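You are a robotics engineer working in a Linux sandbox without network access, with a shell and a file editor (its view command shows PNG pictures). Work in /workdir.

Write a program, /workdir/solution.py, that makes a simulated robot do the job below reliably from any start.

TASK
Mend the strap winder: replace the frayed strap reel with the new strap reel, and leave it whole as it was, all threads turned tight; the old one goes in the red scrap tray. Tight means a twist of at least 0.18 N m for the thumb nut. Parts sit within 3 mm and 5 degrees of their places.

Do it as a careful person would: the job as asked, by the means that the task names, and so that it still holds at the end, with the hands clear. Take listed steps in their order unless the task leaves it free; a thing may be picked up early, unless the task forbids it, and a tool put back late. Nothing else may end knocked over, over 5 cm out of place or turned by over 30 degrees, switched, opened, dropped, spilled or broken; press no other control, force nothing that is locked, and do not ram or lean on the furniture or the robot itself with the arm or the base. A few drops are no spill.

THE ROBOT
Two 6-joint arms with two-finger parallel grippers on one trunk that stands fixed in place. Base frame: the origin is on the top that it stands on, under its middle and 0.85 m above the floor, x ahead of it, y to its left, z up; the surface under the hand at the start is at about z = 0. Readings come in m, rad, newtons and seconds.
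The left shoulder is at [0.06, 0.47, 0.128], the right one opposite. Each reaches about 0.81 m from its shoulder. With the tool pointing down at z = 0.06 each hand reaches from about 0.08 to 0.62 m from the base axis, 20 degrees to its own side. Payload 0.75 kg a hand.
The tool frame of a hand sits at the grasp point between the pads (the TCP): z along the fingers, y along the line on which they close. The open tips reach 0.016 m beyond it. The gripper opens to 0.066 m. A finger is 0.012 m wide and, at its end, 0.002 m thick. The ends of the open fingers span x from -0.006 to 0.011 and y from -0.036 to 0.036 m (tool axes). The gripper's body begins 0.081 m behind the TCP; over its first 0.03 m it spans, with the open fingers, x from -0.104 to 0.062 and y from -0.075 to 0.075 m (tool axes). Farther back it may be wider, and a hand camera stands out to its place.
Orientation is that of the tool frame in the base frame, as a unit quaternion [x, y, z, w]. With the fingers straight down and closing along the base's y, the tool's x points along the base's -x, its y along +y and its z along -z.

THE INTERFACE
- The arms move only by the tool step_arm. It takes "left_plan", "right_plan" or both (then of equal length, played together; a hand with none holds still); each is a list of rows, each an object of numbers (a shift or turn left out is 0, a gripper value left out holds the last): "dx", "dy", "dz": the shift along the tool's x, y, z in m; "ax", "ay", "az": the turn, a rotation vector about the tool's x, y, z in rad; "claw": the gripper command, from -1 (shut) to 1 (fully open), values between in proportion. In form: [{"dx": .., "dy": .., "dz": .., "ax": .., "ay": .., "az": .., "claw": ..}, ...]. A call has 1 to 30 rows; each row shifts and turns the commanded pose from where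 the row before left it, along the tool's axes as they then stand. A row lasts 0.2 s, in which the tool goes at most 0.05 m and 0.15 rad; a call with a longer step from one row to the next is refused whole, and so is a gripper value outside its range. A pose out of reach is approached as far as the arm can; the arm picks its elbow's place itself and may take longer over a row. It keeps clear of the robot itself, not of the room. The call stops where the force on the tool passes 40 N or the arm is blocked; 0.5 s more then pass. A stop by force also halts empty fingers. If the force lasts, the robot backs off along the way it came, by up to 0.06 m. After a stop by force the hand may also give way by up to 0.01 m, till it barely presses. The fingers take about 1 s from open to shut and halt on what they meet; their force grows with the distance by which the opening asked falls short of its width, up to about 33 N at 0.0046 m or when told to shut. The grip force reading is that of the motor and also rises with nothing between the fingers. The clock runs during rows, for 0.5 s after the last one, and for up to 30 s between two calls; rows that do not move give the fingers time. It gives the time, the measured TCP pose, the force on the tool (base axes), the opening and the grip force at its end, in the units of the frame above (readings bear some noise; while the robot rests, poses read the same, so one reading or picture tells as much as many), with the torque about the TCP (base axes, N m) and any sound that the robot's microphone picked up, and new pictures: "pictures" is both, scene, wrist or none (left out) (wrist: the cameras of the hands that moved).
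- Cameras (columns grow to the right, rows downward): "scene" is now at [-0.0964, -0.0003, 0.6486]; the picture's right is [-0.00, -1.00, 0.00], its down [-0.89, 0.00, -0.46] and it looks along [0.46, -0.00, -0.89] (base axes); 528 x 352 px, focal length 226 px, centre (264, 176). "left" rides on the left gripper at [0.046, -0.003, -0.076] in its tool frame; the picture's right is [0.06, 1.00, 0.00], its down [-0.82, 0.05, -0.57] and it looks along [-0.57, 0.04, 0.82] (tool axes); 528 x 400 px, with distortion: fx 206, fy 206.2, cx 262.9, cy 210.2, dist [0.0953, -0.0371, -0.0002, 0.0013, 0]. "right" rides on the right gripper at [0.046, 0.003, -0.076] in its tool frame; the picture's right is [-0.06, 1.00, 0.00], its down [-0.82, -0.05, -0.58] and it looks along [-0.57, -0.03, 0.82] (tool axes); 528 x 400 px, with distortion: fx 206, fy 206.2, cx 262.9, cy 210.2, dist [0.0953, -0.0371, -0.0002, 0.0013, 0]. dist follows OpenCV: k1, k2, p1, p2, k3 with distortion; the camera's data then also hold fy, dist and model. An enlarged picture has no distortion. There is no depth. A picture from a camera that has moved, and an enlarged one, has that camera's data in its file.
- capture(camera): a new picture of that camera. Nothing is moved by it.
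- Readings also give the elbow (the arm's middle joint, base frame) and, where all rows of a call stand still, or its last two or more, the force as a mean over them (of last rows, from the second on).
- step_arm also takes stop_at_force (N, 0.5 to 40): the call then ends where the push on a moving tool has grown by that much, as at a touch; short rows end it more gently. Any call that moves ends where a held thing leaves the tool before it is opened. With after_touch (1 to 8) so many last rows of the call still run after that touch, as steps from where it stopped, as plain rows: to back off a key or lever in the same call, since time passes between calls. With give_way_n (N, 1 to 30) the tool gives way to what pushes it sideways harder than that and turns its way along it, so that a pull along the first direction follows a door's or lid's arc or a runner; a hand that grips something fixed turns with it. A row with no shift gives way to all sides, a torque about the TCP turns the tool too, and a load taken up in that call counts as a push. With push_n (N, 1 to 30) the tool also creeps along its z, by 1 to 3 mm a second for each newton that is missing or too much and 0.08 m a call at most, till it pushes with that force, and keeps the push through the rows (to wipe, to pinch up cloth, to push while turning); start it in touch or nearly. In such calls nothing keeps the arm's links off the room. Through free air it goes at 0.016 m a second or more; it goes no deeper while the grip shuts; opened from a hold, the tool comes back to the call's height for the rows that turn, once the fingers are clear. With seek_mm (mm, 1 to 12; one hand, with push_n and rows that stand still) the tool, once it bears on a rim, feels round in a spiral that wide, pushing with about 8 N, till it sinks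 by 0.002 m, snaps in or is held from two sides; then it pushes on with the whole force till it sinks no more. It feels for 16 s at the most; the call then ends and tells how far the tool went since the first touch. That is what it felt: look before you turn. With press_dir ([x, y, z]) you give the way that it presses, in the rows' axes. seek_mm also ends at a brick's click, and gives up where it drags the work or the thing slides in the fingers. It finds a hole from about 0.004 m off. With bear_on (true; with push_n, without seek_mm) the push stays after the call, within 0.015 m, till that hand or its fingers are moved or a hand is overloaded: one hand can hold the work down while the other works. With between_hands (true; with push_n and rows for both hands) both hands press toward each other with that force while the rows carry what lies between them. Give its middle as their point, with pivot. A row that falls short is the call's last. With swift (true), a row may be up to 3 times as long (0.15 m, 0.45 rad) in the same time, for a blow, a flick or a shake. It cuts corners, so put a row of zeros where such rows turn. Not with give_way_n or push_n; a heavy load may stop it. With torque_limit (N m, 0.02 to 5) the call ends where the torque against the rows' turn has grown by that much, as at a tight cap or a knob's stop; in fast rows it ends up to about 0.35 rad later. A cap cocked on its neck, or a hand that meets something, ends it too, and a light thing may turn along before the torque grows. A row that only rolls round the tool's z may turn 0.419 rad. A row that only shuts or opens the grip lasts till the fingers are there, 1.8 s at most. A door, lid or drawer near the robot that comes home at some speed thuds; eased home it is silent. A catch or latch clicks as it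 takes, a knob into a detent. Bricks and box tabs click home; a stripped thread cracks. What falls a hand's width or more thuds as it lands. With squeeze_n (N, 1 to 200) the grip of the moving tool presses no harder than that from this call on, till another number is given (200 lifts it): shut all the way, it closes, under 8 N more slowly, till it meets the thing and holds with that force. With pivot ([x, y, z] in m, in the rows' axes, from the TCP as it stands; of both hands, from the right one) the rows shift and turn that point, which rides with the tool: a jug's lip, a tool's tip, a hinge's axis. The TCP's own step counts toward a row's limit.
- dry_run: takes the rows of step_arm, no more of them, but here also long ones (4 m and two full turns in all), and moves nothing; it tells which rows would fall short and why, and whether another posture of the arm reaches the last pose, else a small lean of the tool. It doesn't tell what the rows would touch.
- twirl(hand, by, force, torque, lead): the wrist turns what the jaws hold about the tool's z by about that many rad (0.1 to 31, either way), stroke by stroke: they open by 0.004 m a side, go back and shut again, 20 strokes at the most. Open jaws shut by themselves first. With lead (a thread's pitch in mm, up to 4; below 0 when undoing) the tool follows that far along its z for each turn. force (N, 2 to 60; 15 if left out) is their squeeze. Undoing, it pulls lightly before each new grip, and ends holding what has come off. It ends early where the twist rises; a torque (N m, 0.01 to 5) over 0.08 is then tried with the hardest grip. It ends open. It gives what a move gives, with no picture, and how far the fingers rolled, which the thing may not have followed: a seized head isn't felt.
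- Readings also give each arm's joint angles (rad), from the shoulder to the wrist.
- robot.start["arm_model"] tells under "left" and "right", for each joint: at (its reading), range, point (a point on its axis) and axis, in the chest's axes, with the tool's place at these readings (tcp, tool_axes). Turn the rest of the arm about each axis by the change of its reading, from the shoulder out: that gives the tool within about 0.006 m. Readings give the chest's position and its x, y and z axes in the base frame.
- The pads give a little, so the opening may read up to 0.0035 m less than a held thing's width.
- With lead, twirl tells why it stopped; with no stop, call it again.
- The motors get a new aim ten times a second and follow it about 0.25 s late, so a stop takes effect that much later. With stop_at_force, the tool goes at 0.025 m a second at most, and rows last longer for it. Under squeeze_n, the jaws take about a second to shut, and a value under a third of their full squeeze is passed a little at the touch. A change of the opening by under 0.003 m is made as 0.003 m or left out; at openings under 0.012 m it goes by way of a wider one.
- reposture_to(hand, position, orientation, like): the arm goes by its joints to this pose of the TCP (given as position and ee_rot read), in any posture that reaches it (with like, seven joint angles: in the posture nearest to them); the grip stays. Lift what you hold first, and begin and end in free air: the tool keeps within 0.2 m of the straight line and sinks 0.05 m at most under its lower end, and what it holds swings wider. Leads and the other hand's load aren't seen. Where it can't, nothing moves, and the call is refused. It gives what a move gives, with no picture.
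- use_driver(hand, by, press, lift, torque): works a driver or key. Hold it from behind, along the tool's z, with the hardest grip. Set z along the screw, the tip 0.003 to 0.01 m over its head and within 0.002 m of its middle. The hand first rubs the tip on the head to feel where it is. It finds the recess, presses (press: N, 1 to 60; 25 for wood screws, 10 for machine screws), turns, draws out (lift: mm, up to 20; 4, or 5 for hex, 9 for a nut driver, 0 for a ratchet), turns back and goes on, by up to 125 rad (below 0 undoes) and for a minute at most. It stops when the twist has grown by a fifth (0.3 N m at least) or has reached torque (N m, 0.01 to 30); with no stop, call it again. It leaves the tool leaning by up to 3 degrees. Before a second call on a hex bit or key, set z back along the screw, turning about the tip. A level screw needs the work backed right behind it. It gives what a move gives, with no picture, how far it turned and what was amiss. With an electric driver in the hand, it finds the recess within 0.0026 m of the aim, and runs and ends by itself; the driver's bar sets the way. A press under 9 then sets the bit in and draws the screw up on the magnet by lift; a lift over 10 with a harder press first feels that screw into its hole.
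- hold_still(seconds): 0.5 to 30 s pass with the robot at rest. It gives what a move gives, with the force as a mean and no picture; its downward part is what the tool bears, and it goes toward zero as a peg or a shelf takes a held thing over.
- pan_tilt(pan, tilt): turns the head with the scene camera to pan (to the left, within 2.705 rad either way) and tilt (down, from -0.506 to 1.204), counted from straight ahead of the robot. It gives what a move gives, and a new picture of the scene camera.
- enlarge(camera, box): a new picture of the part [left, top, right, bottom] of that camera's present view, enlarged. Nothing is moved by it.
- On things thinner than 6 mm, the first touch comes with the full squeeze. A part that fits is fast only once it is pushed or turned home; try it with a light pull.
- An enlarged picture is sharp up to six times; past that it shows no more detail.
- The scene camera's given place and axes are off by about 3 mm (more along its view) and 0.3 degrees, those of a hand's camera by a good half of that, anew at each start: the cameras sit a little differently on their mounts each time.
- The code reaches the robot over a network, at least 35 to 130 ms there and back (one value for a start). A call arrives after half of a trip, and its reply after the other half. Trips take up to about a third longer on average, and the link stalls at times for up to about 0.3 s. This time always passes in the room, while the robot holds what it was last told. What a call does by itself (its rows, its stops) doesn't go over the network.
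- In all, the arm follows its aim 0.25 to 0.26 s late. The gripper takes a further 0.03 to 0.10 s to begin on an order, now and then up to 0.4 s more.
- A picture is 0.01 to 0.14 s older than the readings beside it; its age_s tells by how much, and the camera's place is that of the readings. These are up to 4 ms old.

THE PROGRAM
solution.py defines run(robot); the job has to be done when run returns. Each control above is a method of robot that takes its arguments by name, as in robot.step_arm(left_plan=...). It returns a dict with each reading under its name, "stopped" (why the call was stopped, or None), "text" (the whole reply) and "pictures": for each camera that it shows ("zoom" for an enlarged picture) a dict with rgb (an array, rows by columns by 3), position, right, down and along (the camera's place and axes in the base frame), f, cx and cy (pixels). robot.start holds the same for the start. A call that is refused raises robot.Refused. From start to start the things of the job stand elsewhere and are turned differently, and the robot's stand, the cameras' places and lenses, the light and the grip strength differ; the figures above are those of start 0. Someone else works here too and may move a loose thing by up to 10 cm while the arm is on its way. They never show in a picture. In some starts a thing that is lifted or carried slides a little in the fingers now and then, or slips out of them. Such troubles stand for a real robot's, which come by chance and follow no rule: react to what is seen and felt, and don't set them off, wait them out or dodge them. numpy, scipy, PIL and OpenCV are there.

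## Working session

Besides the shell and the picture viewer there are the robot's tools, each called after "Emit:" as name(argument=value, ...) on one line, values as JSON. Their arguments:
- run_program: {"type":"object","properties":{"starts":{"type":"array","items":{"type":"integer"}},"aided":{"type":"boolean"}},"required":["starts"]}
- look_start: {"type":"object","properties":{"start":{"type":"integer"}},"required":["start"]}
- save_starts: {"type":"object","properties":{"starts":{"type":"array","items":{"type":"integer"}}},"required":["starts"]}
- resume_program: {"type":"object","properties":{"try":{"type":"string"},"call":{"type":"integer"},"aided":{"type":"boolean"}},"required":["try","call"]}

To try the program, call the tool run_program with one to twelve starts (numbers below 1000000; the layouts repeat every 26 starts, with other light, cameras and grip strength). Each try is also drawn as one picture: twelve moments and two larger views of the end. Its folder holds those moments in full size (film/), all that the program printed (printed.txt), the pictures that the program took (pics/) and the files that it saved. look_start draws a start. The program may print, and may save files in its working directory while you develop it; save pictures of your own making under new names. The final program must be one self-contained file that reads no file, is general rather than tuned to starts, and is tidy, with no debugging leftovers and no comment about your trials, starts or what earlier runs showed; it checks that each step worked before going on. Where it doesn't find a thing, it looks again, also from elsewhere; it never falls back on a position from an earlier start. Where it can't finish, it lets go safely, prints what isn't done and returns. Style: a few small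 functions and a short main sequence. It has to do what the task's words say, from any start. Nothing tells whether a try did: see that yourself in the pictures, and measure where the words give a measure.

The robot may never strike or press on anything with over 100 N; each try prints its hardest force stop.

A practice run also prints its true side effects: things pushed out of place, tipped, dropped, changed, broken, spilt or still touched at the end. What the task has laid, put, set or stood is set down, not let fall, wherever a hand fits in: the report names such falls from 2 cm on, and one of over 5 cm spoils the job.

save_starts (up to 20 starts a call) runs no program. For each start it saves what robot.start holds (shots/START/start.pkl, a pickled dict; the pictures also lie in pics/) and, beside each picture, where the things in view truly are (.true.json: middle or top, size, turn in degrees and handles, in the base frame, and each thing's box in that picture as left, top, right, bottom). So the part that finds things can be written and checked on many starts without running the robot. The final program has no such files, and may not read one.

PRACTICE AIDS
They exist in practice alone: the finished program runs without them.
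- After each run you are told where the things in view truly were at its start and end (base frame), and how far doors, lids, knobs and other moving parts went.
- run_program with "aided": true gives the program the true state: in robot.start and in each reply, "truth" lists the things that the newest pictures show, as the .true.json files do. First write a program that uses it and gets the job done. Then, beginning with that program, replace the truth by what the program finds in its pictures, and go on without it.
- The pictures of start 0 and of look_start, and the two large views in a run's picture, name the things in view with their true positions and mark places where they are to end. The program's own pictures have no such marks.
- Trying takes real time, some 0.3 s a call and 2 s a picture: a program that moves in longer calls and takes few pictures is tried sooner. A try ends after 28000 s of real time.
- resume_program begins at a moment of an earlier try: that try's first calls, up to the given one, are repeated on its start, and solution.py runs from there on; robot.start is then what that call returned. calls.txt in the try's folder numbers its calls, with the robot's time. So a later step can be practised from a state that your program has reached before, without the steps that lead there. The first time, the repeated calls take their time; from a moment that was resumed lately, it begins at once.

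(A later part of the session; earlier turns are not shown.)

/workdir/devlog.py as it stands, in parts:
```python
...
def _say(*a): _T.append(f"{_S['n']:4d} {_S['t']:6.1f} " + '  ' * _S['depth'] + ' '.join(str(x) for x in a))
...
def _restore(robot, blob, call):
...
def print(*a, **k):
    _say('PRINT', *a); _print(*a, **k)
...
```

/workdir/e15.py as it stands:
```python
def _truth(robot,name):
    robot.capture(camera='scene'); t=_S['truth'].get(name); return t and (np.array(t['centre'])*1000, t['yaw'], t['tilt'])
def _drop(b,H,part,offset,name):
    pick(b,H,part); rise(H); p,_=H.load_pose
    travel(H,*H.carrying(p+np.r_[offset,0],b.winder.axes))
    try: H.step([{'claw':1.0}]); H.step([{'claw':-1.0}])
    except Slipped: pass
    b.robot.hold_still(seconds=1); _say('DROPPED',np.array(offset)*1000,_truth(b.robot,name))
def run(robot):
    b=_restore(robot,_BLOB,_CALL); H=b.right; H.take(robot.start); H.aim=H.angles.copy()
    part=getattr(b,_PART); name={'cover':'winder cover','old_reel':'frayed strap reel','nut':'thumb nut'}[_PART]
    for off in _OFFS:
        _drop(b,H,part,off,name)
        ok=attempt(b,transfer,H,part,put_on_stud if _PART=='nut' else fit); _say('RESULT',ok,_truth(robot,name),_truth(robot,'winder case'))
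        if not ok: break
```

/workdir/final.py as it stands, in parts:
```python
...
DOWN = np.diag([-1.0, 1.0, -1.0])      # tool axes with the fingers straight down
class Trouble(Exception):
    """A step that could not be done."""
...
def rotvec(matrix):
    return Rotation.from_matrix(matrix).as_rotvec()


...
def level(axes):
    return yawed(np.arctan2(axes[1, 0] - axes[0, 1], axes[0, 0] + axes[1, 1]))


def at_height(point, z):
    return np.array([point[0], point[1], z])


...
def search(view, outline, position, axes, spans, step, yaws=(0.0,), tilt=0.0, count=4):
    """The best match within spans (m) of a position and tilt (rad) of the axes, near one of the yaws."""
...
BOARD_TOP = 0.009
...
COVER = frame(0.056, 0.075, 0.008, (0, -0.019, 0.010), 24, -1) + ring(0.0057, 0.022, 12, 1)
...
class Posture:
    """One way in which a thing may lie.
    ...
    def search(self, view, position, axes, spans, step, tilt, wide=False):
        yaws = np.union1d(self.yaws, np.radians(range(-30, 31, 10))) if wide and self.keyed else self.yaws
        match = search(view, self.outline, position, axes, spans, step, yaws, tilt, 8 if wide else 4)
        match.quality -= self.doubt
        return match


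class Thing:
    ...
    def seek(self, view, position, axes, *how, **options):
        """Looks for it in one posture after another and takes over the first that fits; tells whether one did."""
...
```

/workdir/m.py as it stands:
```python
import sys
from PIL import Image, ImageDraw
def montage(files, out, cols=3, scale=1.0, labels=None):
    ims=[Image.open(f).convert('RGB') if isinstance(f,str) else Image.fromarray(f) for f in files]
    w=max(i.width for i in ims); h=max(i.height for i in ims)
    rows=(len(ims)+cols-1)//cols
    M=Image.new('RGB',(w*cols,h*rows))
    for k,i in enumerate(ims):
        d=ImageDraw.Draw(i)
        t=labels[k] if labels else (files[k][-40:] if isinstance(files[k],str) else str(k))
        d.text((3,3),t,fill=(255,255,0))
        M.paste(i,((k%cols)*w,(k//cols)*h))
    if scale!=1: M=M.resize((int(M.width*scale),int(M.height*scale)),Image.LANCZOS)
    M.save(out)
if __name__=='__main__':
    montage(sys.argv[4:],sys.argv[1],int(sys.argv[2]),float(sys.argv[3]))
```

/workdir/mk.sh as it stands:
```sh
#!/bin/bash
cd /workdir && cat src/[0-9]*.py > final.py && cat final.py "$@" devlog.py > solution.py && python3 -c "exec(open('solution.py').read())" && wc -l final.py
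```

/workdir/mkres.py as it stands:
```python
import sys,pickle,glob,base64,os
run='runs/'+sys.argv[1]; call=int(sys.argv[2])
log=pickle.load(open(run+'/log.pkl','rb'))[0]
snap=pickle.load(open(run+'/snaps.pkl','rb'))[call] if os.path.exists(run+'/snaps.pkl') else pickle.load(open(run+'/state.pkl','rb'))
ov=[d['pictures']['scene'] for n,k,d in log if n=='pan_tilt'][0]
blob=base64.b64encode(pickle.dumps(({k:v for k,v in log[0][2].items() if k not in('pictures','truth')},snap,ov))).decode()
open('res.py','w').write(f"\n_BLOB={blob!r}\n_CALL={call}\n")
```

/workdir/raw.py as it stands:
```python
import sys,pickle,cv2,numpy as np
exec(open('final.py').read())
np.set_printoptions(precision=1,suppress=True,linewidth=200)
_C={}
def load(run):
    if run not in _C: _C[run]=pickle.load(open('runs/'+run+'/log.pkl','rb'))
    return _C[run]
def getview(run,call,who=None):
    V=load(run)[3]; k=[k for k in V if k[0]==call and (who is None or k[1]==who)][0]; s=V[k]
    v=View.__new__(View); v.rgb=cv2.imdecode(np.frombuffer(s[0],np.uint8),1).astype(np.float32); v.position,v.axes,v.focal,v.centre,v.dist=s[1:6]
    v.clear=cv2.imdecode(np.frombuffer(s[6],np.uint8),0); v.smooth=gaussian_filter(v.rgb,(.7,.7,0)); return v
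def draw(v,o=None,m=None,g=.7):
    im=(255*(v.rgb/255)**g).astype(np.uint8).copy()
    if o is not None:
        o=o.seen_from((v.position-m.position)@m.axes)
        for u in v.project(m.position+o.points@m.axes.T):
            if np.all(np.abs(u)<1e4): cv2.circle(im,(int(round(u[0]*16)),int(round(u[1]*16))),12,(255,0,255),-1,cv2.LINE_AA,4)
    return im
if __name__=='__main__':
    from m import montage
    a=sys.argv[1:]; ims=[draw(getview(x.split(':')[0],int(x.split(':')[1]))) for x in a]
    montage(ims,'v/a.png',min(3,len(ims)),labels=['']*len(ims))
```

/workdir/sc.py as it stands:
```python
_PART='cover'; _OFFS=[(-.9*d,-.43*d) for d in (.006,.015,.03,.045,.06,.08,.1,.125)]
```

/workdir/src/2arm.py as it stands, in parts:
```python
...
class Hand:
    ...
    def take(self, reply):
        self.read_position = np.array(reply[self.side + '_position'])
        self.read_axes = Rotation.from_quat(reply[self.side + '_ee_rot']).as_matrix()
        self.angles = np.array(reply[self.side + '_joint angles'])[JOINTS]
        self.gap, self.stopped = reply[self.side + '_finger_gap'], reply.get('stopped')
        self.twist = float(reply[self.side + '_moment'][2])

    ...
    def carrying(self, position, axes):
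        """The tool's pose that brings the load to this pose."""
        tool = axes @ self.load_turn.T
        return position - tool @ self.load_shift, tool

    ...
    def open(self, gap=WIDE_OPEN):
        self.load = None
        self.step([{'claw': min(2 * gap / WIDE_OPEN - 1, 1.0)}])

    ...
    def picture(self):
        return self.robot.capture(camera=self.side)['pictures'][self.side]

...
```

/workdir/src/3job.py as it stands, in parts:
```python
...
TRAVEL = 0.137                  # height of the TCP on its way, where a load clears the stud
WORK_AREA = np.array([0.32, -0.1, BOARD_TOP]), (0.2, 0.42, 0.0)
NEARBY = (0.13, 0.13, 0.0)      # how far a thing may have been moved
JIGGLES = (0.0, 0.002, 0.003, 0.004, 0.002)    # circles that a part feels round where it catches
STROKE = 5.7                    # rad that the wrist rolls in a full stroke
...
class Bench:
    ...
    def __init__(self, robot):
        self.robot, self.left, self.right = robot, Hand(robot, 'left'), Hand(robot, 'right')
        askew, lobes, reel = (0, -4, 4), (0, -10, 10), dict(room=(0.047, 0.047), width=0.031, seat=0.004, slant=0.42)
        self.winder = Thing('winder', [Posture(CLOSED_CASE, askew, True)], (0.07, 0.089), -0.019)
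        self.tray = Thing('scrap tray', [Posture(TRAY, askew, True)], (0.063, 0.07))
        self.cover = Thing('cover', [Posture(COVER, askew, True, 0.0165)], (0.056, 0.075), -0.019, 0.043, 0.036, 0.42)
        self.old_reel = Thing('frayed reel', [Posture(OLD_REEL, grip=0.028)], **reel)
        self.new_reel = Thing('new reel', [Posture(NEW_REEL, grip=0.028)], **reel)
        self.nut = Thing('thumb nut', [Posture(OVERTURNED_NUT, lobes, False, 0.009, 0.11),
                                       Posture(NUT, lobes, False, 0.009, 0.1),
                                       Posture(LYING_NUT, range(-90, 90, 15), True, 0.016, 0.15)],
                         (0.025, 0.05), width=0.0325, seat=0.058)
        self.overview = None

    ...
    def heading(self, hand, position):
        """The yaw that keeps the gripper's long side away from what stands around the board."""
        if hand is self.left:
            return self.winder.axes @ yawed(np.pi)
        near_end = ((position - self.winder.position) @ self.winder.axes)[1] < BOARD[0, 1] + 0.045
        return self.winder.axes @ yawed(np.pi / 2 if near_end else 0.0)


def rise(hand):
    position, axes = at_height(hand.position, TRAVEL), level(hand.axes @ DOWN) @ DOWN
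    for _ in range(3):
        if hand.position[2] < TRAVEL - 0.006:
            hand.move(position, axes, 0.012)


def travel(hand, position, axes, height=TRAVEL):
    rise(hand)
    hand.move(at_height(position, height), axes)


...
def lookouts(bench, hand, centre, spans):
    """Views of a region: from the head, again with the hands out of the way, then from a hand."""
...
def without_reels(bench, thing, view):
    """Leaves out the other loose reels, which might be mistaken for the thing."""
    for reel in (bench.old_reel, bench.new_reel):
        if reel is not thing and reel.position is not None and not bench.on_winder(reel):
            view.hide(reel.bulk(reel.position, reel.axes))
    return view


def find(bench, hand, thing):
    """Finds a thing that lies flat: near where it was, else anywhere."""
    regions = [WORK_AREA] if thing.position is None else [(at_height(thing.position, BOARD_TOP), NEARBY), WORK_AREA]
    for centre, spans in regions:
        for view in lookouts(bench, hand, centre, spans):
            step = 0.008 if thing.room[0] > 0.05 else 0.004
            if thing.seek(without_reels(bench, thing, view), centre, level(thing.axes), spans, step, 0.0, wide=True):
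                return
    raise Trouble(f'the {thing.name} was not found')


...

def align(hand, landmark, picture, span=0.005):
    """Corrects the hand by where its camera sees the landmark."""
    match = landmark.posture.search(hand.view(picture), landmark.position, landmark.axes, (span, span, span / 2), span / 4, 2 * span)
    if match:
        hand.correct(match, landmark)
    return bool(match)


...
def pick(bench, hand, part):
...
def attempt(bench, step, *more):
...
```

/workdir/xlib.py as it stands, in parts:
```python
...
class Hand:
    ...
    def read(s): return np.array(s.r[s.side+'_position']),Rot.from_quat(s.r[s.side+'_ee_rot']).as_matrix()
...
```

```bash
cd /workdir && grep "DROPPED\|RESULT\|see\|PRINT\|STOP\|shut" runs/025_start29/trace.txt | cut -c1-185 | head -70
```

```text
  67  129.2   see sight COVER q0.97 s0.81 at [363.9 -12.3  44.9] d [-0.1  0.  -0.1] rot [-0.   0.1  0.2] true [362. -12.  45.] y-90.0 t0 
  70  133.5   see sight COVER q0.96 s0.74 at [364.1 -12.4  44.9] d [ 0.2 -0.1 -0.1] rot [ 0.  -0.  -0.2] true [362. -12.  45.] y-90.0 t0 
  72  137.2   shut 0.0432 24.0 Mz -0.04 at [366.6 -12.4  74. ]
  78  144.7 DROPPED [-5.4 -2.6] (array([363., -31.,  56.]), -90.0, 0)
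  81  147.9     see find_fallen COVER q0.97 s0.96 at [364.6 -11.9  45.4] d [4.2 5.9 5.4] rot [-0.1 -0.3  0.9] true [363. -12.  45.] y-90.0 t0 
  83  157.8   see sight COVER q0.97 s0.82 at [364.2 -12.4  45.2] d [-0.3 -0.6 -0.2] rot [ 0.1  0.2 -0.3] true [363. -12.  45.] y-90.0 t0 
  86  160.6   see sight COVER q0.97 s0.74 at [364.3 -12.2  45.1] d [ 0.1  0.2 -0.1] rot [-0.1  0.1 -0.1] true [363. -12.  45.] y-90.0 t0 
  88  164.8   shut 0.0432 23.5 Mz 0.06 at [367.8 -12.5  75.1]
  91  167.9       see inspect COVER q0.97 s0.63 at [365.2 -12.3 107.9] d [ 0.5 -0.7  0.2] rot [ 0.4  0.1 -0.1] true [363. -12. 108.] y-90.0 t0 
  95  172.2     see inspect COVER q0.99 s0.63 at [363.9 -11.6  84.8] d [-0.1 -0.1  0.1] rot [-0.   0.1 -0.1] true [362. -11.  85.] y-90.0 t0 
 105  187.8     see sight COVER q0.96 s0.75 at [364.6 -11.3  44.9] d [-0.4  0.5 -0.1] rot [-0.3 -0.2  0.1] true [363. -11.  45.] y-90.0 t0 
 107  187.8 RESULT True (array([363., -30.,  56.]), -90.0, 0) (array([362., -31.,  45.]), -90.0, 0)
 110  191.0   see sight COVER q0.97 s0.81 at [364.5 -11.7  45.2] d [-0.1 -0.4  0.2] rot [ 0.2 -0.1  0.1] true [363. -11.  45.] y-90.0 t0 
 113  193.8   see sight COVER q0.94 s0.75 at [364.5 -11.8  45.2] d [-0. -0.  0.] rot [-0.2  0.  -0.1] true [363. -11.  45.] y-90.0 t0 
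 117  199.7   shut 0.0432 23.6 Mz -0.05 at [366.9 -12.4  75.6]
 123  207.3 DROPPED [-13.5  -6.5] (array([271., -44.,  45.]), -83.0, 21)
 126  210.5     see find_fallen COVER q0.57 s0.96 at [359.8 -11.9  46.1] d [9.1 9.  6.1] rot [ 3.6 -5.3  1.9] true [271. -25.  34.] y-83.0 t21 FAIL
 127  210.5       see find COVER q0.48 s1.00 at [276.4 -26.3   9. ] d [-74.3  -5.4   0. ] rot [-0.  -0.   8.8] true [271. -25.  34.] y-83.0 t21 FAIL
 129  223.1       see find COVER q0.48 s1.00 at [276.4 -26.3   9. ] d [-74.3  -5.4   0. ] rot [-0.  -0.   8.8] true [271. -25.  34.] y-83.0 t21 FAIL
 131  226.2       see find COVER q0.37 s0.70 at [238.9 -23.5   9. ] d [-111.7   -2.6   -0. ] rot [-0.   0.  13.6] true [271. -25.  34.] y-83.0 t21 FAIL
 133  228.3       see find COVER q0.40 s0.74 at [241.9 -15.4   9. ] d [-108.7    5.5   -0. ] rot [-0.  -0.  18.4] true [271. -25.  34.] y-83.0 t21 FAIL
 135  231.0       see find COVER q0.44 s0.84 at [379.  -10.3   9. ] d [28.4 10.7 -0. ] rot [-0.   0.   0.5] true [271. -25.  34.] y-83.0 t21 FAIL
 136  231.0       see find COVER q0.63 s1.00 at [398.8 173.8   9. ] d [ 78.8 273.8  -0. ] rot [ 0.   0.  -0.1] true [271. -25.  34.] y-83.0 t21 FAIL
 138  235.2       see find COVER q0.63 s1.00 at [398.8 173.8   9. ] d [ 78.8 273.8  -0. ] rot [ 0.   0.  -0.1] true [271. -25.  34.] y-83.0 t21 FAIL
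 140  238.6       see find COVER q0.36 s0.94 at [271.9 -15.5   9. ] d [-48.1  84.5   0. ] rot [ 0.  0. 14.] true [271. -25.  34.] y-83.0 t21 FAIL
 142  241.2       see find COVER q0.43 s0.71 at [241.2 -16.    9. ] d [-78.8  84.   -0. ] rot [-0.  -0.  18.4] true [271. -25.  34.] y-83.0 t21 FAIL
 144  244.3       see find COVER q0.45 s1.00 at [272.6 -24.3   9. ] d [-47.4  75.7   0. ] rot [-0.   0.   6.9] true [271. -25.  34.] y-83.0 t21 FAIL
 144  244.3 PRINT Trying again: the cover was not found.
 147  248.1     see find_fallen COVER q0.60 s0.95 at [363.6 -11.9  40.9] d [12.9  9.   0.9] rot [-0.2 -0.5  0.2] true [271. -25.  34.] y-83.0 t21 FAIL
 148  248.1       see find COVER q0.48 s1.00 at [276.3 -26.3   9. ] d [-74.3  -5.4   0. ] rot [-0.  -0.   8.8] true [271. -25.  34.] y-83.0 t21 FAIL
 150  261.1       see find COVER q0.48 s1.00 at [276.4 -26.3   9. ] d [-74.3  -5.4   0. ] rot [-0.  -0.   8.8] true [271. -25.  34.] y-83.0 t21 FAIL
 152  264.1       see find COVER q0.38 s0.74 at [356.2  40.9   9. ] d [ 5.6 61.8 -0. ] rot [-0.   0.  -0.2] true [271. -25.  34.] y-83.0 t21 FAIL
 154  266.3       see find COVER q0.40 s0.71 at [240.8 -15.9   9. ] d [-109.8    5.    -0. ] rot [-0. -0. 18.] true [271. -25.  34.] y-83.0 t21 FAIL
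 156  269.0       see find COVER q0.44 s1.00 at [272.7 -24.3   9. ] d [-78.   -3.3   0. ] rot [ 0.  -0.   6.9] true [271. -25.  34.] y-83.0 t21 FAIL
 157  269.0       see find COVER q0.62 s1.00 at [398.8 173.8   9. ] d [ 78.8 273.8  -0. ] rot [ 0.   0.  -0.1] true [271. -25.  34.] y-83.0 t21 FAIL
 159  273.4       see find COVER q0.64 s1.00 at [398.8 173.8   9. ] d [ 78.8 273.8  -0. ] rot [-0.   0.  -0.2] true [271. -25.  34.] y-83.0 t21 FAIL
 161  276.7       see find COVER q0.39 s0.79 at [354.1 -15.7   9. ] d [34.1 84.3  0. ] rot [ 0.   0.  -5.6] true [271. -25.  34.] y-83.0 t21 FAIL
 163  279.2       see find COVER q0.40 s0.71 at [240.8 -15.8   9. ] d [-79.2  84.2  -0. ] rot [ 0.  -0.  18.7] true [271. -25.  34.] y-83.0 t21 FAIL
 165  282.4       see find COVER q0.44 s1.00 at [272.7 -24.4   9. ] d [-47.3  75.6  -0. ] rot [-0.  -0.   6.8] true [271. -25.  34.] y-83.0 t21 FAIL
 165  282.4 PRINT Trying again: the cover was not found.
 168  286.2     see find_fallen COVER q0.56 s1.00 at [393.5   6.6 -13. ] d [ 42.9  27.5 -53. ] rot [1.8 5.6 1.4] true [271. -25.  34.] y-83.0 t21 FAIL
 169  286.2       see find COVER q0.48 s1.00 at [276.4 -26.3   9. ] d [-74.3  -5.4   0. ] rot [-0.  -0.   8.8] true [271. -25.  34.] y-83.0 t21 FAIL
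 171  298.7       see find COVER q0.48 s1.00 at [276.4 -26.3   9. ] d [-74.3  -5.4   0. ] rot [-0.   0.   8.8] true [271. -25.  34.] y-83.0 t21 FAIL
 173  301.7       see find COVER q0.37 s0.73 at [356.3  41.4   9. ] d [ 5.7 62.3 -0. ] rot [-0.   0.  -0.9] true [271. -25.  34.] y-83.0 t21 FAIL
 175  303.8       see find COVER q0.42 s1.00 at [294.    3.6   9. ] d [-56.6  24.5   0. ] rot [ 0.   0.  26.6] true [271. -25.  34.] y-83.0 t21 FAIL
 177  306.5       see find COVER q0.44 s1.00 at [272.9 -24.6   9. ] d [-77.7  -3.6   0. ] rot [-0.  -0.   6.9] true [271. -25.  34.] y-83.0 t21 FAIL
 178  306.5       see find COVER q0.63 s1.00 at [398.8 173.8   9. ] d [ 78.8 273.8  -0. ] rot [-0.   0.  -0.1] true [271. -25.  34.] y-83.0 t21 FAIL
 180  310.9       see find COVER q0.64 s1.00 at [398.8 173.8   9. ] d [ 78.8 273.8  -0. ] rot [ 0.   0.  -0.1] true [271. -25.  34.] y-83.0 t21 FAIL
 182  314.1       see find COVER q0.42 s1.00 at [ 262.5 -372.     9. ] d [ -57.5 -272.    -0. ] rot [ 0.  -0.   0.2] true [271. -25.  34.] y-83.0 t21 FAIL
 184  316.6       see find COVER q0.44 s0.73 at [241.2 -16.    9. ] d [-78.8  84.   -0. ] rot [-0.   0.  18.5] true [271. -25.  34.] y-83.0 t21 FAIL
 186  319.6       see find COVER q0.44 s1.00 at [272.5 -24.4   9. ] d [-47.5  75.6   0. ] rot [0.  0.  6.9] true [271. -25.  34.] y-83.0 t21 FAIL
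 186  319.6 PRINT Trying again: the cover was not found.
 189  323.2     see find_fallen COVER q0.61 s0.95 at [363.4 -12.   41.1] d [12.7  8.9  1.1] rot [-0.2 -0.8  0.2] true [271. -25.  34.] y-83.0 t21 FAIL
 190  323.2       see find COVER q0.48 s1.00 at [276.4 -26.3   9. ] d [-74.3  -5.4   0. ] rot [-0.  -0.   8.8] true [271. -25.  34.] y-83.0 t21 FAIL
 192  334.7       see find COVER q0.48 s1.00 at [276.4 -26.3   9. ] d [-74.3  -5.4   0. ] rot [-0.  -0.   8.8] true [271. -25.  34.] y-83.0 t21 FAIL
 194  337.8       see find COVER q0.35 s0.72 at [238.9 -23.2   9. ] d [-111.8   -2.3    0. ] rot [ 0.   0.  13.5] true [271. -25.  34.] y-83.0 t21 FAIL
 196  340.0       see find COVER q0.42 s0.71 at [241.8 -15.7   9. ] d [-108.8    5.2   -0. ] rot [-0. -0. 18.] true [271. -25.  34.] y-83.0 t21 FAIL
 198  342.8       see find COVER q0.43 s0.85 at [379.2 -10.2   9. ] d [28.6 10.7 -0. ] rot [0.  0.  0.4] true [271. -25.  34.] y-83.0 t21 FAIL
 199  342.8       see find COVER q0.62 s1.00 at [398.8 173.8   9. ] d [ 78.8 273.8  -0. ] rot [-0.   0.  -0.2] true [271. -25.  34.] y-83.0 t21 FAIL
 201  347.2       see find COVER q0.62 s1.00 at [398.8 173.8   9. ] d [ 78.8 273.8  -0. ] rot [-0.   0.  -0.1] true [271. -25.  34.] y-83.0 t21 FAIL
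 203  350.5       see find COVER q0.37 s0.95 at [272.5 -15.4   9. ] d [-47.5  84.6   0. ] rot [-0.   0.  13.9] true [271. -25.  34.] y-83.0 t21 FAIL
 205  353.1       see find COVER q0.41 s1.00 at [294.2   4.    9. ] d [-25.8 104.   -0. ] rot [ 0.   0.  26.6] true [271. -25.  34.] y-83.0 t21 FAIL
 207  356.3       see find COVER q0.45 s1.00 at [272.5 -24.3   9. ] d [-47.5  75.7   0. ] rot [-0.   0.   6.9] true [271. -25.  34.] y-83.0 t21 FAIL
 207  356.3 PRINT Trying again: the cover was not found.
 210  360.2     see find_fallen COVER q0.57 s1.00 at [395.6   4.7 -12.9] d [ 45.   25.6 -52.9] rot [-2.2  9.9 -1. ] true [271. -25.  34.] y-83.0 t21 FAIL
 211  360.2       see find COVER q0.48 s1.00 at [276.4 -26.3   9. ] d [-74.3  -5.4   0. ] rot [-0.  -0.   8.8] true [271. -25.  34.] y-83.0 t21 FAIL
 213  372.7       see find COVER q0.48 s1.00 at [276.4 -26.3   9. ] d [-74.3  -5.4   0. ] rot [-0.   0.   8.8] true [271. -25.  34.] y-83.0 t21 FAIL
 215  375.6       see find COVER q0.39 s0.93 at [271.9 -15.2   9. ] d [-78.8   5.7   0. ] rot [ 0. -0. 14.] true [271. -25.  34.] y-83.0 t21 FAIL
 217  377.8       see find COVER q0.43 s1.00 at [293.9   3.7   9. ] d [-56.7  24.6   0. ] rot [ 0.   0.  26.6] true [271. -25.  34.] y-83.0 t21 FAIL
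 219  380.6       see find COVER q0.44 s1.00 at [272.7 -24.4   9. ] d [-78.   -3.5   0. ] rot [-0.   0.   6.9] true [271. -25.  34.] y-83.0 t21 FAIL
```

```bash
cd /workdir && python3 raw.py 025_start29:126 025_start29:127 025_start29:131 025_start29:135 025_start29:136 025_start29:144
```

```text
(no output)
```

View /workdir/v/a.png

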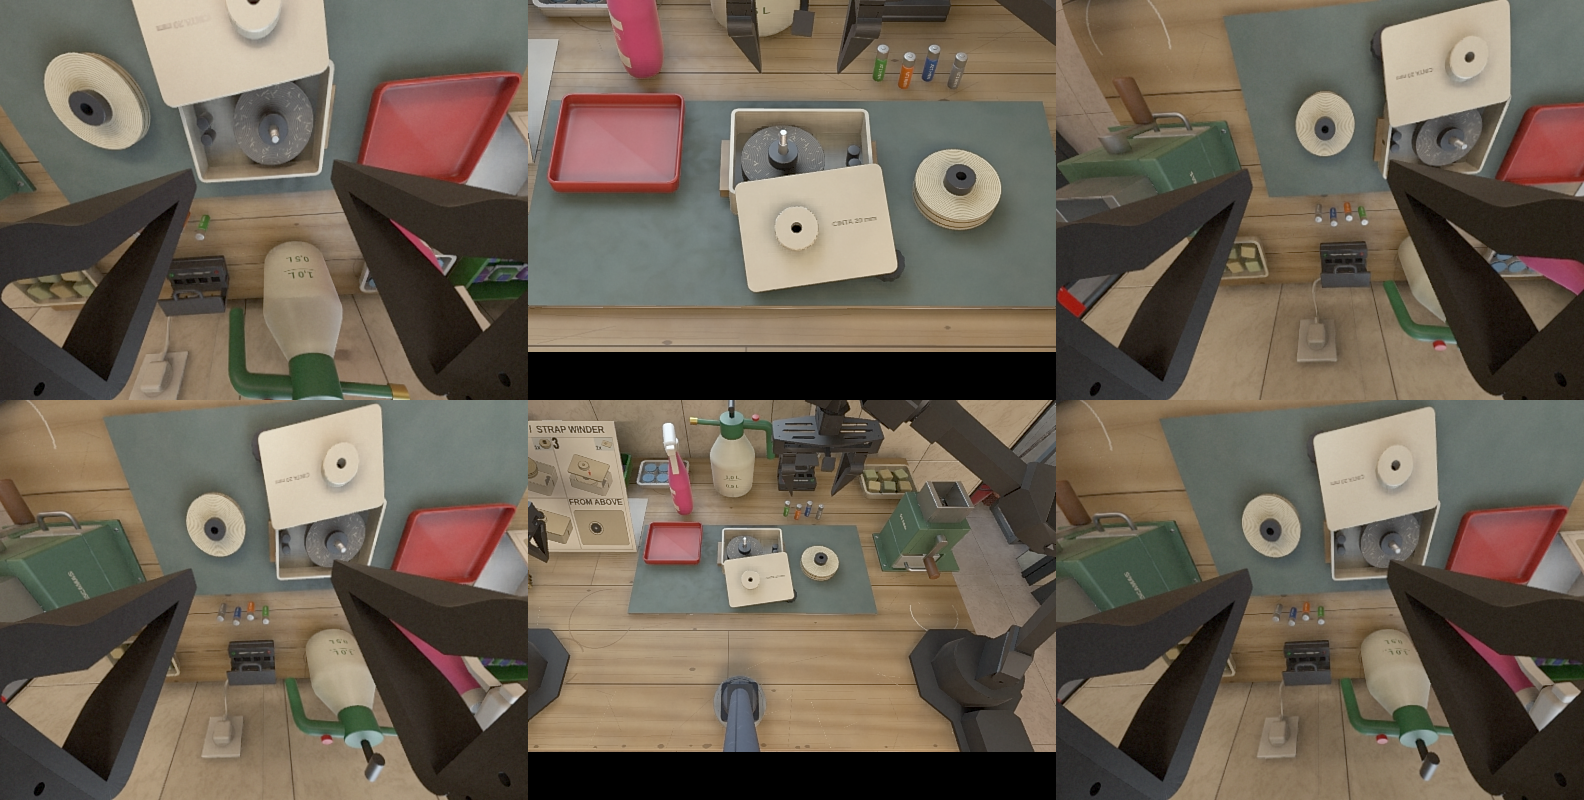

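```bash
cd /workdir && cat > t23.py <<'EOF'
from raw import *
import time
from m import montage
ims=[]
for call in (127,131,133,135,144,136):
    v=getview('025_start29',call); t0=time.time()
    m=search(v,COVER,np.array([.351,-.021,.035]),np.eye(3),(.13,.13,.035),.008,np.radians(range(-30,31,10)),.5,8)
    print(call,round(m.quality,2),round(m.seen,2),m.position*1000,np.degrees(rotvec(m.axes)),round(time.time()-t0,1)); ims.append(draw(v,COVER,m))
montage(ims,'v/a.png',3,labels=['']*6)
EOF
python3 t23.py; for f in runs/0[12]*/trace.txt; do grep -H -B3 -A1 "held thing left" $f | grep -v "TEXT\|carry\|fit \|slip_over\|put_" | sed 's/runs\///; s/\/trace.txt//; s/  */ /g' | cut -c1-120; done | grep -v "^--" | head -70
```

```text
127 0.99 1.0 [275.9 -26.3  30.7] [ -2.6 -22.    7.8] 11.9
131 1.0 0.96 [273.  -24.9  35.1] [ -3.5 -21.    7.9] 12.1
133 0.98 1.0 [273.4 -24.5  36.1] [ -3.4 -21.4   7.8] 13.4
135 1.0 1.0 [273.  -25.3  34.9] [ -3.9 -21.2   8. ] 13.9
144 1.0 1.0 [273.1 -25.2  34.9] [ -3.9 -21.1   8. ] 13.8
136 0.99 1.0 [274.8 -26.2  32.1] [ -2.7 -22.4   7.8] 12.6
018_start7- 533 794.0 mv r [ 357.3 -115.7 95. ] err [ 2.6 -2.5 -3.3] [-0. 0.1 0.5] F [3.5 4. 0.3] gap 0.0508
018_start7- 534 795.0 mv r [ 357.3 -115.7 95. ] err [-0.2 -1. 0.8] [-0.2 -0. 0.2] F [ 1.1 1.7 -0.9] gap 0.0508
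018_start7- 535 797.1 shut 0.0329 9.5 Mz 0.05 at [ 356.6 -117. 96.3]
018_start7: 536 798.4 STOP stopped in row 3 (right hand): the held thing left the tool; the commanded pose is now the me
018_start7- 536 798.4 roll 5.7 went 1.016 Mz 0.08 at [ 349. -109.2 97.1] F [-1.3 -1. -2.2] gap 0.02
020_start17- 117 203.5 shut 0.0315 32.0 Mz 0.01 at [189.4 6.3 46.4]
020_start17: 118 205.3 STOP stopped in row 6 (left hand): the held thing left the tool; the commanded pose is now the me
020_start17- 118 205.3 mv l [189.4 6.3 137. ] err [ -1.3 3.6 -32.5] [0.7 0.4 0.1] F [ 0. -0.6 -2.9] gap 0.0
020_start3- 98 170.9 mv r [230.3 -4.7 137. ] err [-1.9 1.4 0.8] [-0.1 -0.5 0.6] F [ 2.1 6. -1.4] gap 0.0315
020_start3- 99 170.9 see inspect OLD_REEL q0.91 s0.70 at [225.6 -3.3 98.9] d [0.2 0.2 0.6] rot [-0.1 0.2 -0. ] true [222
020_start3- 99 170.9 set_down right [227.1 -4.7 9. ]
020_start3: 100 173.0 STOP stopped in row 6 (right hand): the held thing left the tool; the commanded pose is now the me
020_start3- 100 173.0 mv r [230. -5. 87.8] err [0.3 1.1 5.4] [ 0.8 -0.3 -0.2] F [0. 1.6 1. ] gap 0.0
020_start9: 171 281.9 STOP stopped in row 10 (right hand): the held thing left the tool; the commanded pose is now the m
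020_start9- 171 281.9 mv r [ 414.8 -190.3 137. ] err [ 0.4 -0.5 -1. ] [-0.3 0.3 -0. ] F [ 0.5 0.2 -2.6] gap 0.0094
021_start29- 74 135.3 shut 0.0432 24.2 Mz -0.11 at [364.8 -12.9 71.4]
021_start29: 75 137.7 STOP stopped in row 7 (right hand): the held thing left the tool; the commanded pose is now the me
021_start29- 75 137.7 mv r [364.8 -12.9 137. ] err [1.2 0.2 4.7] [ 0.6 -0.7 0. ] F [3.2 5.5 2.3] gap 0.0
021_start31- 81 137.0 shut 0.0432 28.9 Mz -0.09 at [367. -8. 74.9]
021_start31: 82 138.8 STOP stopped in row 6 (right hand): the held thing left the tool; the commanded pose is now the me
021_start31- 82 138.8 mv r [367. -8. 137.] err [ 0.4 -0.2 -3.6] [-0.2 -0.2 -0.1] F [-0.6 -1.4 -1.2] gap 0.0
021_start36- 74 129.2 shut 0.0432 29.8 Mz -0.08 at [362.8 -11.4 74.2]
021_start36: 75 131.4 STOP stopped in row 7 (right hand): the held thing left the tool; the commanded pose is now the me
021_start36- 75 131.4 mv r [362.8 -11.4 137. ] err [-0.2 2.7 7.4] [ 0.8 -0.7 -0.2] F [2.7 4.6 1.4] gap 0.0
021_start37- 126 204.4 shut 0.0315 32.6 Mz 0.06 at [223.7 -3.8 47.1]
021_start37: 127 206.4 STOP stopped in row 8 (left hand): the held thing left the tool; the commanded pose is now the me
021_start37- 127 206.4 mv l [223.7 -3.8 137. ] err [ -1. -0.5 -16.5] [ 0.5 0.2 -0.3] F [ 0.4 -0.4 -1.6] gap 0.0
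021_start37: 198 311.7 STOP stopped in row 10 (right hand): the held thing left the tool; the commanded pose is now the 
023_start37- 695 1001.1 shut 0.0323 33.0 Mz 0.03 at [ 287.4 -202.9 36.9]
023_start37- 695 1001.1 tip_over right
023_start37: 696 1002.9 STOP stopped in row 6 (right hand): the held thing left the tool; the commanded pose is now the 
023_start37- 696 1002.9 mv r [ 287.4 -202.9 137. ] err [ 1.5 -0.2 -35.9] [ 0. -0. -0.5] F [-0.2 -0.5 -1.8] gap 0.0
024_start31: 146 244.1 STOP stopped in row 6 (right hand): the held thing left the tool; the commanded pose is now the m
024_start31- 146 244.1 mv r [ 344.2 -268.9 137. ] err [ 0.2 -1.6 -29.2] [-0. 0.6 -0. ] F [-0.1 0.6 -1.5] gap 0.0
024_start36- 175 282.6 mv r [ 225. -119.6 137. ] err [-0.9 -3.7 -2.3] [-0.6 -0.1 -0.3] F [ 0.6 -0.9 -3. ] gap 0.0432
024_start36: 176 284.5 STOP stopped in row 3 (right hand): the held thing left the tool; the commanded pose is now the m
```

```bash
cd /workdir && python3 - <<'EOF'
p='src/3job.py'; s=open(p).read()
s=s.replace('''WORK_AREA = np.array([0.32, -0.1, BOARD_TOP]), (0.2, 0.42, 0.0)
NEARBY = (0.13, 0.13, 0.0)      # how far a thing may have been moved
''','''WORK_AREA = np.array([0.32, -0.1, BOARD_TOP]), (0.2, 0.42, 0.0), 0.0    # a region: middle, half sizes, tilt
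''')
old=s[s.index("def find(bench"):s.index("def align(")]
new='''def find(bench, hand, thing, *regions):
    """Looks for a thing in these regions, then lying flat anywhere."""
    step = 0.008 if thing.room[0] > 0.05 else 0.004
    for centre, spans, tilt in regions + (WORK_AREA,):
        for view in lookouts(bench, hand, centre, spans):
            if thing.seek(without_reels(bench, thing, view), centre, level(thing.axes), spans, step, tilt, wide=True):
                return
    raise Trouble(f'the {thing.name} was not found')


def find_again(bench, hand, part):
    """Looks for a part that fell or was moved, at any height and tilt: first below the hand, then farther off."""
    hand.open()
    travel(hand, part.position, bench.heading(hand, part.position) @ DOWN, 0.2)
    view, centre = without_reels(bench, part, hand.view(hand.picture())), at_height(part.position, 0.04)
    if not part.seek(view, centre, level(part.axes), (0.05, 0.05, 0.04), 0.006, part.slant, wide=True):
        find(bench, hand, part, (centre, (0.13, 0.13, 0.035), part.slant))


'''
s=s.replace(old,new).replace("find_fallen","find_again")
s=s.replace("[Posture(COVER, askew, True, 0.0165)], (0.056, 0.075), -0.019, 0.043, 0.036, 0.42)","[Posture(COVER, askew, True, 0.0165, 0.1)], (0.056, 0.075), -0.019, 0.043, 0.036, 0.5)").replace("slant=0.42","slant=0.5")
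open(p,'w').write(s)
EOF
sed -i 's/find_fallen/find_again/' devlog.py; echo "_PART='cover'; _OFFS=[(-.9*d,-.43*d) for d in (.015,.01,.03,.045,.06,.08,.1,.125)]" > sc.py; ./mk.sh res.py sc.py e15.py
```

```text
1083 final.py
```

Emit:
resume_program(try="024_start29", call=65, aided=true)

```text
start 29: the program ran to its end; ended at 580 s after 300 calls; force stops 0; side effects: none; picture: runs/026_start29/film.png
truly, at the start (base frame, m): new strap reel middle [0.333, -0.198, 0.027], turned -43.0 degrees; winder cover middle [0.363, -0.03, 0.056], turned -90.0 degrees; thumb nut middle [0.363, -0.011, 0.076], turned -90.0 degrees; red scrap tray top [0.395, 0.17, 0.013], turned -90.0 degrees; stain spray trigger middle [0.503, 0.153, 0.183], turned to -0.0 degrees (shut 0.0, open 18.0); scrap tray middle [0.395, 0.17, 0.02], turned -90.0 degrees; winder case middle [0.363, -0.03, 0.045], turned -90.0 degrees; winder board middle [0.333, -0.03, 0.012], turned -90.0 degrees; stain spray middle [0.535, 0.158, 0.118], turned -170.0 degrees; rechargeable battery middle [0.498, -0.16, 0.025], turned -90.0 degrees; rechargeable battery middle [0.498, -0.22, 0.025], turned -90.0 degrees; rechargeable battery middle [0.51, -0.13, 0.025], turned -90.0 degrees; rechargeable battery middle [0.51, -0.19, 0.025], turned -90.0 degrees; grater drum middle [0.38, -0.43, 0.135], turned to 0.0 degrees (shut 0.0, open 360.0); soap flaker crank middle [0.293, -0.43, 0.098], turned to 0.0 degrees (shut 0.0, open 360.0); sprayer pump handle middle [0.63, 0.02, 0.241], slid to 0.0 (shut 0.0, open 0.09)
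truly, at the end (base frame, m): new strap reel middle [0.333, -0.198, 0.027], turned -43.0 degrees; winder cover middle [0.362, -0.031, 0.056], turned -90.0 degrees; thumb nut middle [0.156, -0.13, 0.009], turned 142.0 degrees; frayed strap reel middle [0.362, -0.012, 0.031], turned -90.0 degrees; red scrap tray top [0.395, 0.17, 0.013], turned -90.0 degrees; winder case middle [0.362, -0.031, 0.045], turned -90.0 degrees; winder board middle [0.333, -0.03, 0.012], turned -90.0 degrees; stain spray trigger middle [0.503, 0.153, 0.183], turned to -0.0 degrees (shut 0.0, open 18.0); rechargeable battery middle [0.51, -0.13, 0.025], turned -90.0 degrees; scrap tray middle [0.395, 0.17, 0.02], turned -90.0 degrees; rechargeable battery middle [0.498, -0.16, 0.025], turned -90.0 degrees; stain spray middle [0.535, 0.158, 0.118], turned -170.0 degrees; rechargeable battery middle [0.51, -0.19, 0.025], turned -90.0 degrees; pressure sprayer middle [0.63, 0.013, 0.105], turned 90.0 degrees; rechargeable battery middle [0.498, -0.22, 0.025], turned -90.0 degrees; sprayer pump handle middle [0.63, 0.02, 0.241], slid to 0.0 (shut 0.0, open 0.09)
truly, parts that move: stain spray trigger turns from 0 (shut) to 18 (open) degrees: -0 at the start, -0 to -0 on the way, -0 at the end; grater drum turns from 0 (shut) to 360 (open) degrees: 0 at the start, 0 to 0 on the way, 0 at the end; soap flaker crank turns from 0 (shut) to 360 (open) degrees: 0 at the start, 0 to 0 on the way, 0 at the end; sprayer pump handle slides from 0 (shut) to 90 (open) mm: 0 at the start, 0 to 0 on the way, 0 at the end; flake drawer slides from 0 (shut) to 80 (open) mm: 0 at the start, 0 to 0 on the way, 0 at the end; sprayer trigger button slides from 0 (shut) to 4 (open) mm: -0 at the start, -0 to -0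 on the way, -0 at the end; charger lid turns from 0 (shut) to 100 (open) degrees: -0 at the start, -0 to -0 on the way, -0 at the end; first charger contact slides from 0 (shut) to 4 (open) mm: -0 at the start, -0 to -0 on the way, -0 at the end
 line 1185, in _m
    try: _move(self, position, axes, *a, **k)
         ~~~~~^^^^^^^^^^^^^^^^^^^^^^^^^^^^^^^
  File "solution.py", line 455, in move
    self.step(self.chain.rows(aims) + [{}])
    ~~~~~~~~~^^^^^^^^^^^^^^^^^^^^^^^^^^^^^^
  File "solution.py", line 438, in step
    raise Slipped(f'the {part.name} slipped out of the fingers')
<run_path>.Slipped: the cover slipped out of the fingers
```

```bash
cd /workdir && grep "DROPPED\|RESULT\|see find\|FAIL\|PRINT\|STOP\|shut" runs/026_start29/trace.txt | cut -c1-175 | sed 's/  */ /g; s/array//g' | head -60
```

```text
 74 139.3 shut 0.0432 23.7 Mz 0.02 at [365.8 -12.3 74.4]
 80 146.9 DROPPED [-13.5 -6.5] (([321., -23., 67.]), -78.0, 26)
 83 150.1 see find_again COVER q0.86 s0.89 at [323.9 -4.5 59.1] d [-27.3 12.5 19.1] rot [ -0.6 -27.2 12.8] true [321. -4. 56.] y-78.0 t26 
 91 167.1 shut 0.0432 24.1 Mz 0.0 at [312. -4.8 80.1]
 107 187.0 RESULT True (([363., -30., 56.]), -90.0, 0) (([362., -31., 45.]), -90.0, 0)
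 116 198.1 shut 0.0432 24.0 Mz 0.06 at [365.6 -11.5 71.4]
 122 205.6 DROPPED [-9. -4.3] (([333., -31., 71.]), -90.0, 29)
 125 209.7 see find_again COVER q0.99 s0.97 at [340.6 -12.5 62.3] d [-13.3 4.5 22.3] rot [ 0.1 -28.3 0.5] true [333. -12. 60.] y-90.0 t29 
 133 226.7 shut 0.0432 24.5 Mz 0.07 at [328.7 -13.4 85.1]
 149 247.1 RESULT True (([362., -31., 56.]), -90.0, 0) (([362., -31., 45.]), -90.0, 0)
 157 256.9 shut 0.0432 24.0 Mz 0.05 at [365.6 -12.5 74.1]
 163 264.5 DROPPED [-27. -12.9] (([266., -10., 39.]), -90.0, 23)
 166 268.2 see find_again COVER q0.59 s0.99 at [385.3 -21.2 11. ] d [ 48.5 3.5 -29. ] rot [-4.1 9.3 -2.3] true [266. 9. 28.] y-90.0 t23 FAIL
 167 268.2 see find COVER q1.00 s1.00 at [273.6 8.2 26.1] d [-63.1 33. -13.9] rot [ 0.9 -23.6 0. ] true [266. 9. 28.] y-90.0 t23 
 175 305.1 shut 0.0432 24.2 Mz -0.05 at [263.7 8. 52.9]
 190 325.0 RESULT True (([363., -31., 56.]), -90.0, 0) (([362., -31., 45.]), -90.0, 0)
 198 335.6 shut 0.0432 24.3 Mz 0.1 at [366.6 -12.5 73.6]
 204 343.4 DROPPED [-40.5 -19.3] (([285., -56., 46.]), -85.0, 34)
 207 346.6 see find_again COVER q0.96 s0.86 at [290.8 -37.2 37.3] d [-31.7 -4.1 -2.7] rot [ 1.7 -32.7 5.5] true [285. -37. 35.] y-85.0 t34 
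 214 363.1 shut 0.0432 23.5 Mz 0.04 at [277.7 -41.9 59.9]
 229 382.8 RESULT True (([362., -31., 56.]), -90.0, 0) (([362., -31., 45.]), -90.0, 0)
 237 393.0 shut 0.0432 24.5 Mz -0.07 at [365.1 -12.2 71.5]
 243 401.2 DROPPED [-54. -25.8] (([286., -52., 47.]), -85.0, 35)
 247 405.5 see find_again COVER q0.97 s0.98 at [292.8 -32.3 38.2] d [-15.6 6.8 -1.8] rot [ 1.6 -33.9 4.7] true [286. -33. 36.] y-85.0 t35 
 254 421.7 shut 0.0432 23.9 Mz 0.11 at [277.6 -38.1 59. ]
 270 442.7 RESULT True (([362., -30., 56.]), -90.0, 0) (([362., -31., 45.]), -90.0, 0)
 278 452.8 shut 0.0432 23.5 Mz -0.08 at [366.6 -12.2 75.4]
 284 461.1 DROPPED [-72. -34.4] (([287., -68., 47.]), -84.0, 35)
 287 464.8 see find_again COVER q0.99 s0.86 at [292.8 -48.3 37.8] d [ 3.3 -2. -2.2] rot [ 1.7 -34.2 5.6] true [287. -49. 36.] y-84.0 t35 
 294 481.0 shut 0.0432 24.3 Mz 0.04 at [279. -54.3 58.4]
 309 500.9 RESULT True (([363., -30., 56.]), -90.0, 0) (([362., -31., 45.]), -90.0, 0)
 319 513.4 shut 0.0432 23.7 Mz 0.08 at [367.4 -10.7 71.6]
 325 521.7 DROPPED [-90. -43.] (([275., -86., 41.]), -88.0, 27)
 328 524.9 see find_again COVER q1.00 s0.86 at [279.9 -67.4 31.8] d [ 4.3 -10.5 -8.2] rot [ 0.4 -26.5 2.4] true [275. -67. 30.] y-88.0 t27 
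 337 542.6 shut 0.0432 23.8 Mz 0.02 at [269. -69.7 53.8]
 355 565.6 RESULT True (([362., -31., 56.]), -90.0, 0) (([362., -30., 45.]), -90.0, 0)
 364 577.1 shut 0.0432 23.9 Mz -0.05 at [366.3 -12.2 70.6]
 365 580.0 STOP stopped in row 7 (right hand): the held thing left the tool; the commanded pose is now the measured one
 365 580.0 PRINT line 1185, in _m
```

```bash
cd /workdir && sed -i 's/0.043, 0.036, 0.5)/0.043, 0.036, 0.62)/; s/slant=0.5/slant=0.62/' src/3job.py && cat > e15.py <<'EOF'
def _truth(robot,name):
    robot.capture(camera='scene'); t=_S['truth'].get(name); return t and (np.array(t['centre'])*1000, t['yaw'], t['tilt'])
def _drop(b,H,part,offset,name):
    try:
        pick(b,H,part); rise(H); p,_=H.load_pose
        travel(H,*H.carrying(p+np.r_[offset,0],b.winder.axes))
        H.step([{'claw':1.0}]); H.step([{'claw':-1.0}])
    except Slipped: pass
    b.robot.hold_still(seconds=1); _say('DROPPED',np.array(offset)*1000,_truth(b.robot,name))
def run(robot):
    b=_restore(robot,_BLOB,_CALL); H=b.right; H.take(robot.start); H.aim=H.angles.copy()
    part=getattr(b,_PART); name={'cover':'winder cover','old_reel':'frayed strap reel','nut':'thumb nut'}[_PART]
    for off in _OFFS:
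        _drop(b,H,part,off,name)
        ok=attempt(b,transfer,H,part,put_on_stud if _PART=='nut' else fit); _say('RESULT',ok,_truth(robot,name),_truth(robot,'winder case'))
        if not ok: break
EOF
python3 mkres.py 024_start29 84; echo "_PART='old_reel'; _OFFS=[(-d,.07*d) for d in (.008,.1,.08,.015,.03,.045,.06)]" > sc.py; ./mk.sh res.py sc.py e15.py
```

```text
1083 final.py
```

Emit:
resume_program(try="024_start29", call=84, aided=true)

```text
start 29: the program ran to its end; ended at 741 s after 145 calls; force stops 0; side effects: none; picture: runs/027_start29/film.png
truly, at the start (base frame, m): new strap reel middle [0.333, -0.198, 0.027], turned -43.0 degrees; winder cover middle [0.363, -0.03, 0.056], turned -90.0 degrees; thumb nut middle [0.363, -0.011, 0.076], turned -90.0 degrees; red scrap tray top [0.395, 0.17, 0.013], turned -90.0 degrees; stain spray trigger middle [0.503, 0.153, 0.183], turned to -0.0 degrees (shut 0.0, open 18.0); scrap tray middle [0.395, 0.17, 0.02], turned -90.0 degrees; winder case middle [0.363, -0.03, 0.045], turned -90.0 degrees; winder board middle [0.333, -0.03, 0.012], turned -90.0 degrees; stain spray middle [0.535, 0.158, 0.118], turned -170.0 degrees; rechargeable battery middle [0.498, -0.16, 0.025], turned -90.0 degrees; rechargeable battery middle [0.498, -0.22, 0.025], turned -90.0 degrees; rechargeable battery middle [0.51, -0.13, 0.025], turned -90.0 degrees; rechargeable battery middle [0.51, -0.19, 0.025], turned -90.0 degrees; grater drum middle [0.38, -0.43, 0.135], turned to 0.0 degrees (shut 0.0, open 360.0); soap flaker crank middle [0.293, -0.43, 0.098], turned to 0.0 degrees (shut 0.0, open 360.0); sprayer pump handle middle [0.63, 0.02, 0.241], slid to 0.0 (shut 0.0, open 0.09)
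truly, at the end (base frame, m): new strap reel middle [0.333, -0.198, 0.027], turned -43.0 degrees; winder cover middle [0.132, -0.14, 0.011], turned -89.0 degrees; thumb nut middle [0.246, -0.116, 0.018], turned 39.0 degrees; frayed strap reel middle [0.342, -0.043, 0.056], turned -83.0 degrees; red scrap tray top [0.395, 0.17, 0.013], turned -90.0 degrees; winder case middle [0.363, -0.031, 0.045], turned -90.0 degrees; winder board middle [0.333, -0.03, 0.012], turned -90.0 degrees; stain spray trigger middle [0.503, 0.153, 0.183], turned to -0.0 degrees (shut 0.0, open 18.0); scrap tray middle [0.395, 0.17, 0.02], turned -90.0 degrees; rechargeable battery middle [0.51, -0.13, 0.025], turned -90.0 degrees; stain spray middle [0.535, 0.158, 0.118], turned -170.0 degrees; rechargeable battery middle [0.498, -0.16, 0.025], turned -90.0 degrees; pressure sprayer middle [0.63, 0.013, 0.105], turned 90.0 degrees; rechargeable battery middle [0.51, -0.19, 0.025], turned -90.0 degrees; sprayer pump handle middle [0.63, 0.02, 0.241], slid to 0.0 (shut 0.0, open 0.09); rechargeable battery middle [0.498, -0.22, 0.025], turned -90.0 degrees
truly, parts that move: stain spray trigger turns from 0 (shut) to 18 (open) degrees: -0 at the start, -0 to -0 on the way, -0 at the end; grater drum turns from 0 (shut) to 360 (open) degrees: 0 at the start, 0 to 0 on the way, 0 at the end; soap flaker crank turns from 0 (shut) to 360 (open) degrees: 0 at the start, 0 to 0 on the way, 0 at the end; sprayer pump handle slides from 0 (shut) to 90 (open) mm: 0 at the start, 0 to 0 on the way, 0 at the end; flake drawer slides from 0 (shut) to 80 (open) mm: 0 at the start, 0 to 0 on the way, 0 at the end; first charger contact slides from 0 (shut) to 4 (open) mm: -0 at the start, -0 to -0 on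 the way, -0 at the end; sprayer trigger button slides from 0 (shut) to 4 (open) mm: -0 at the start, -0 to -0 on the way, -0 at the end
Trying again: the frayed reel could not be gripped.
Trying again: the frayed reel could not be gripped.
Trying again: the frayed reel could not be gripped.
Trying again: the frayed reel could not be gripped.
Trying again: a place is out of reach.
Trying again: a place is out of reach.
Stopped: the frayed reel could not be put in its place.
```

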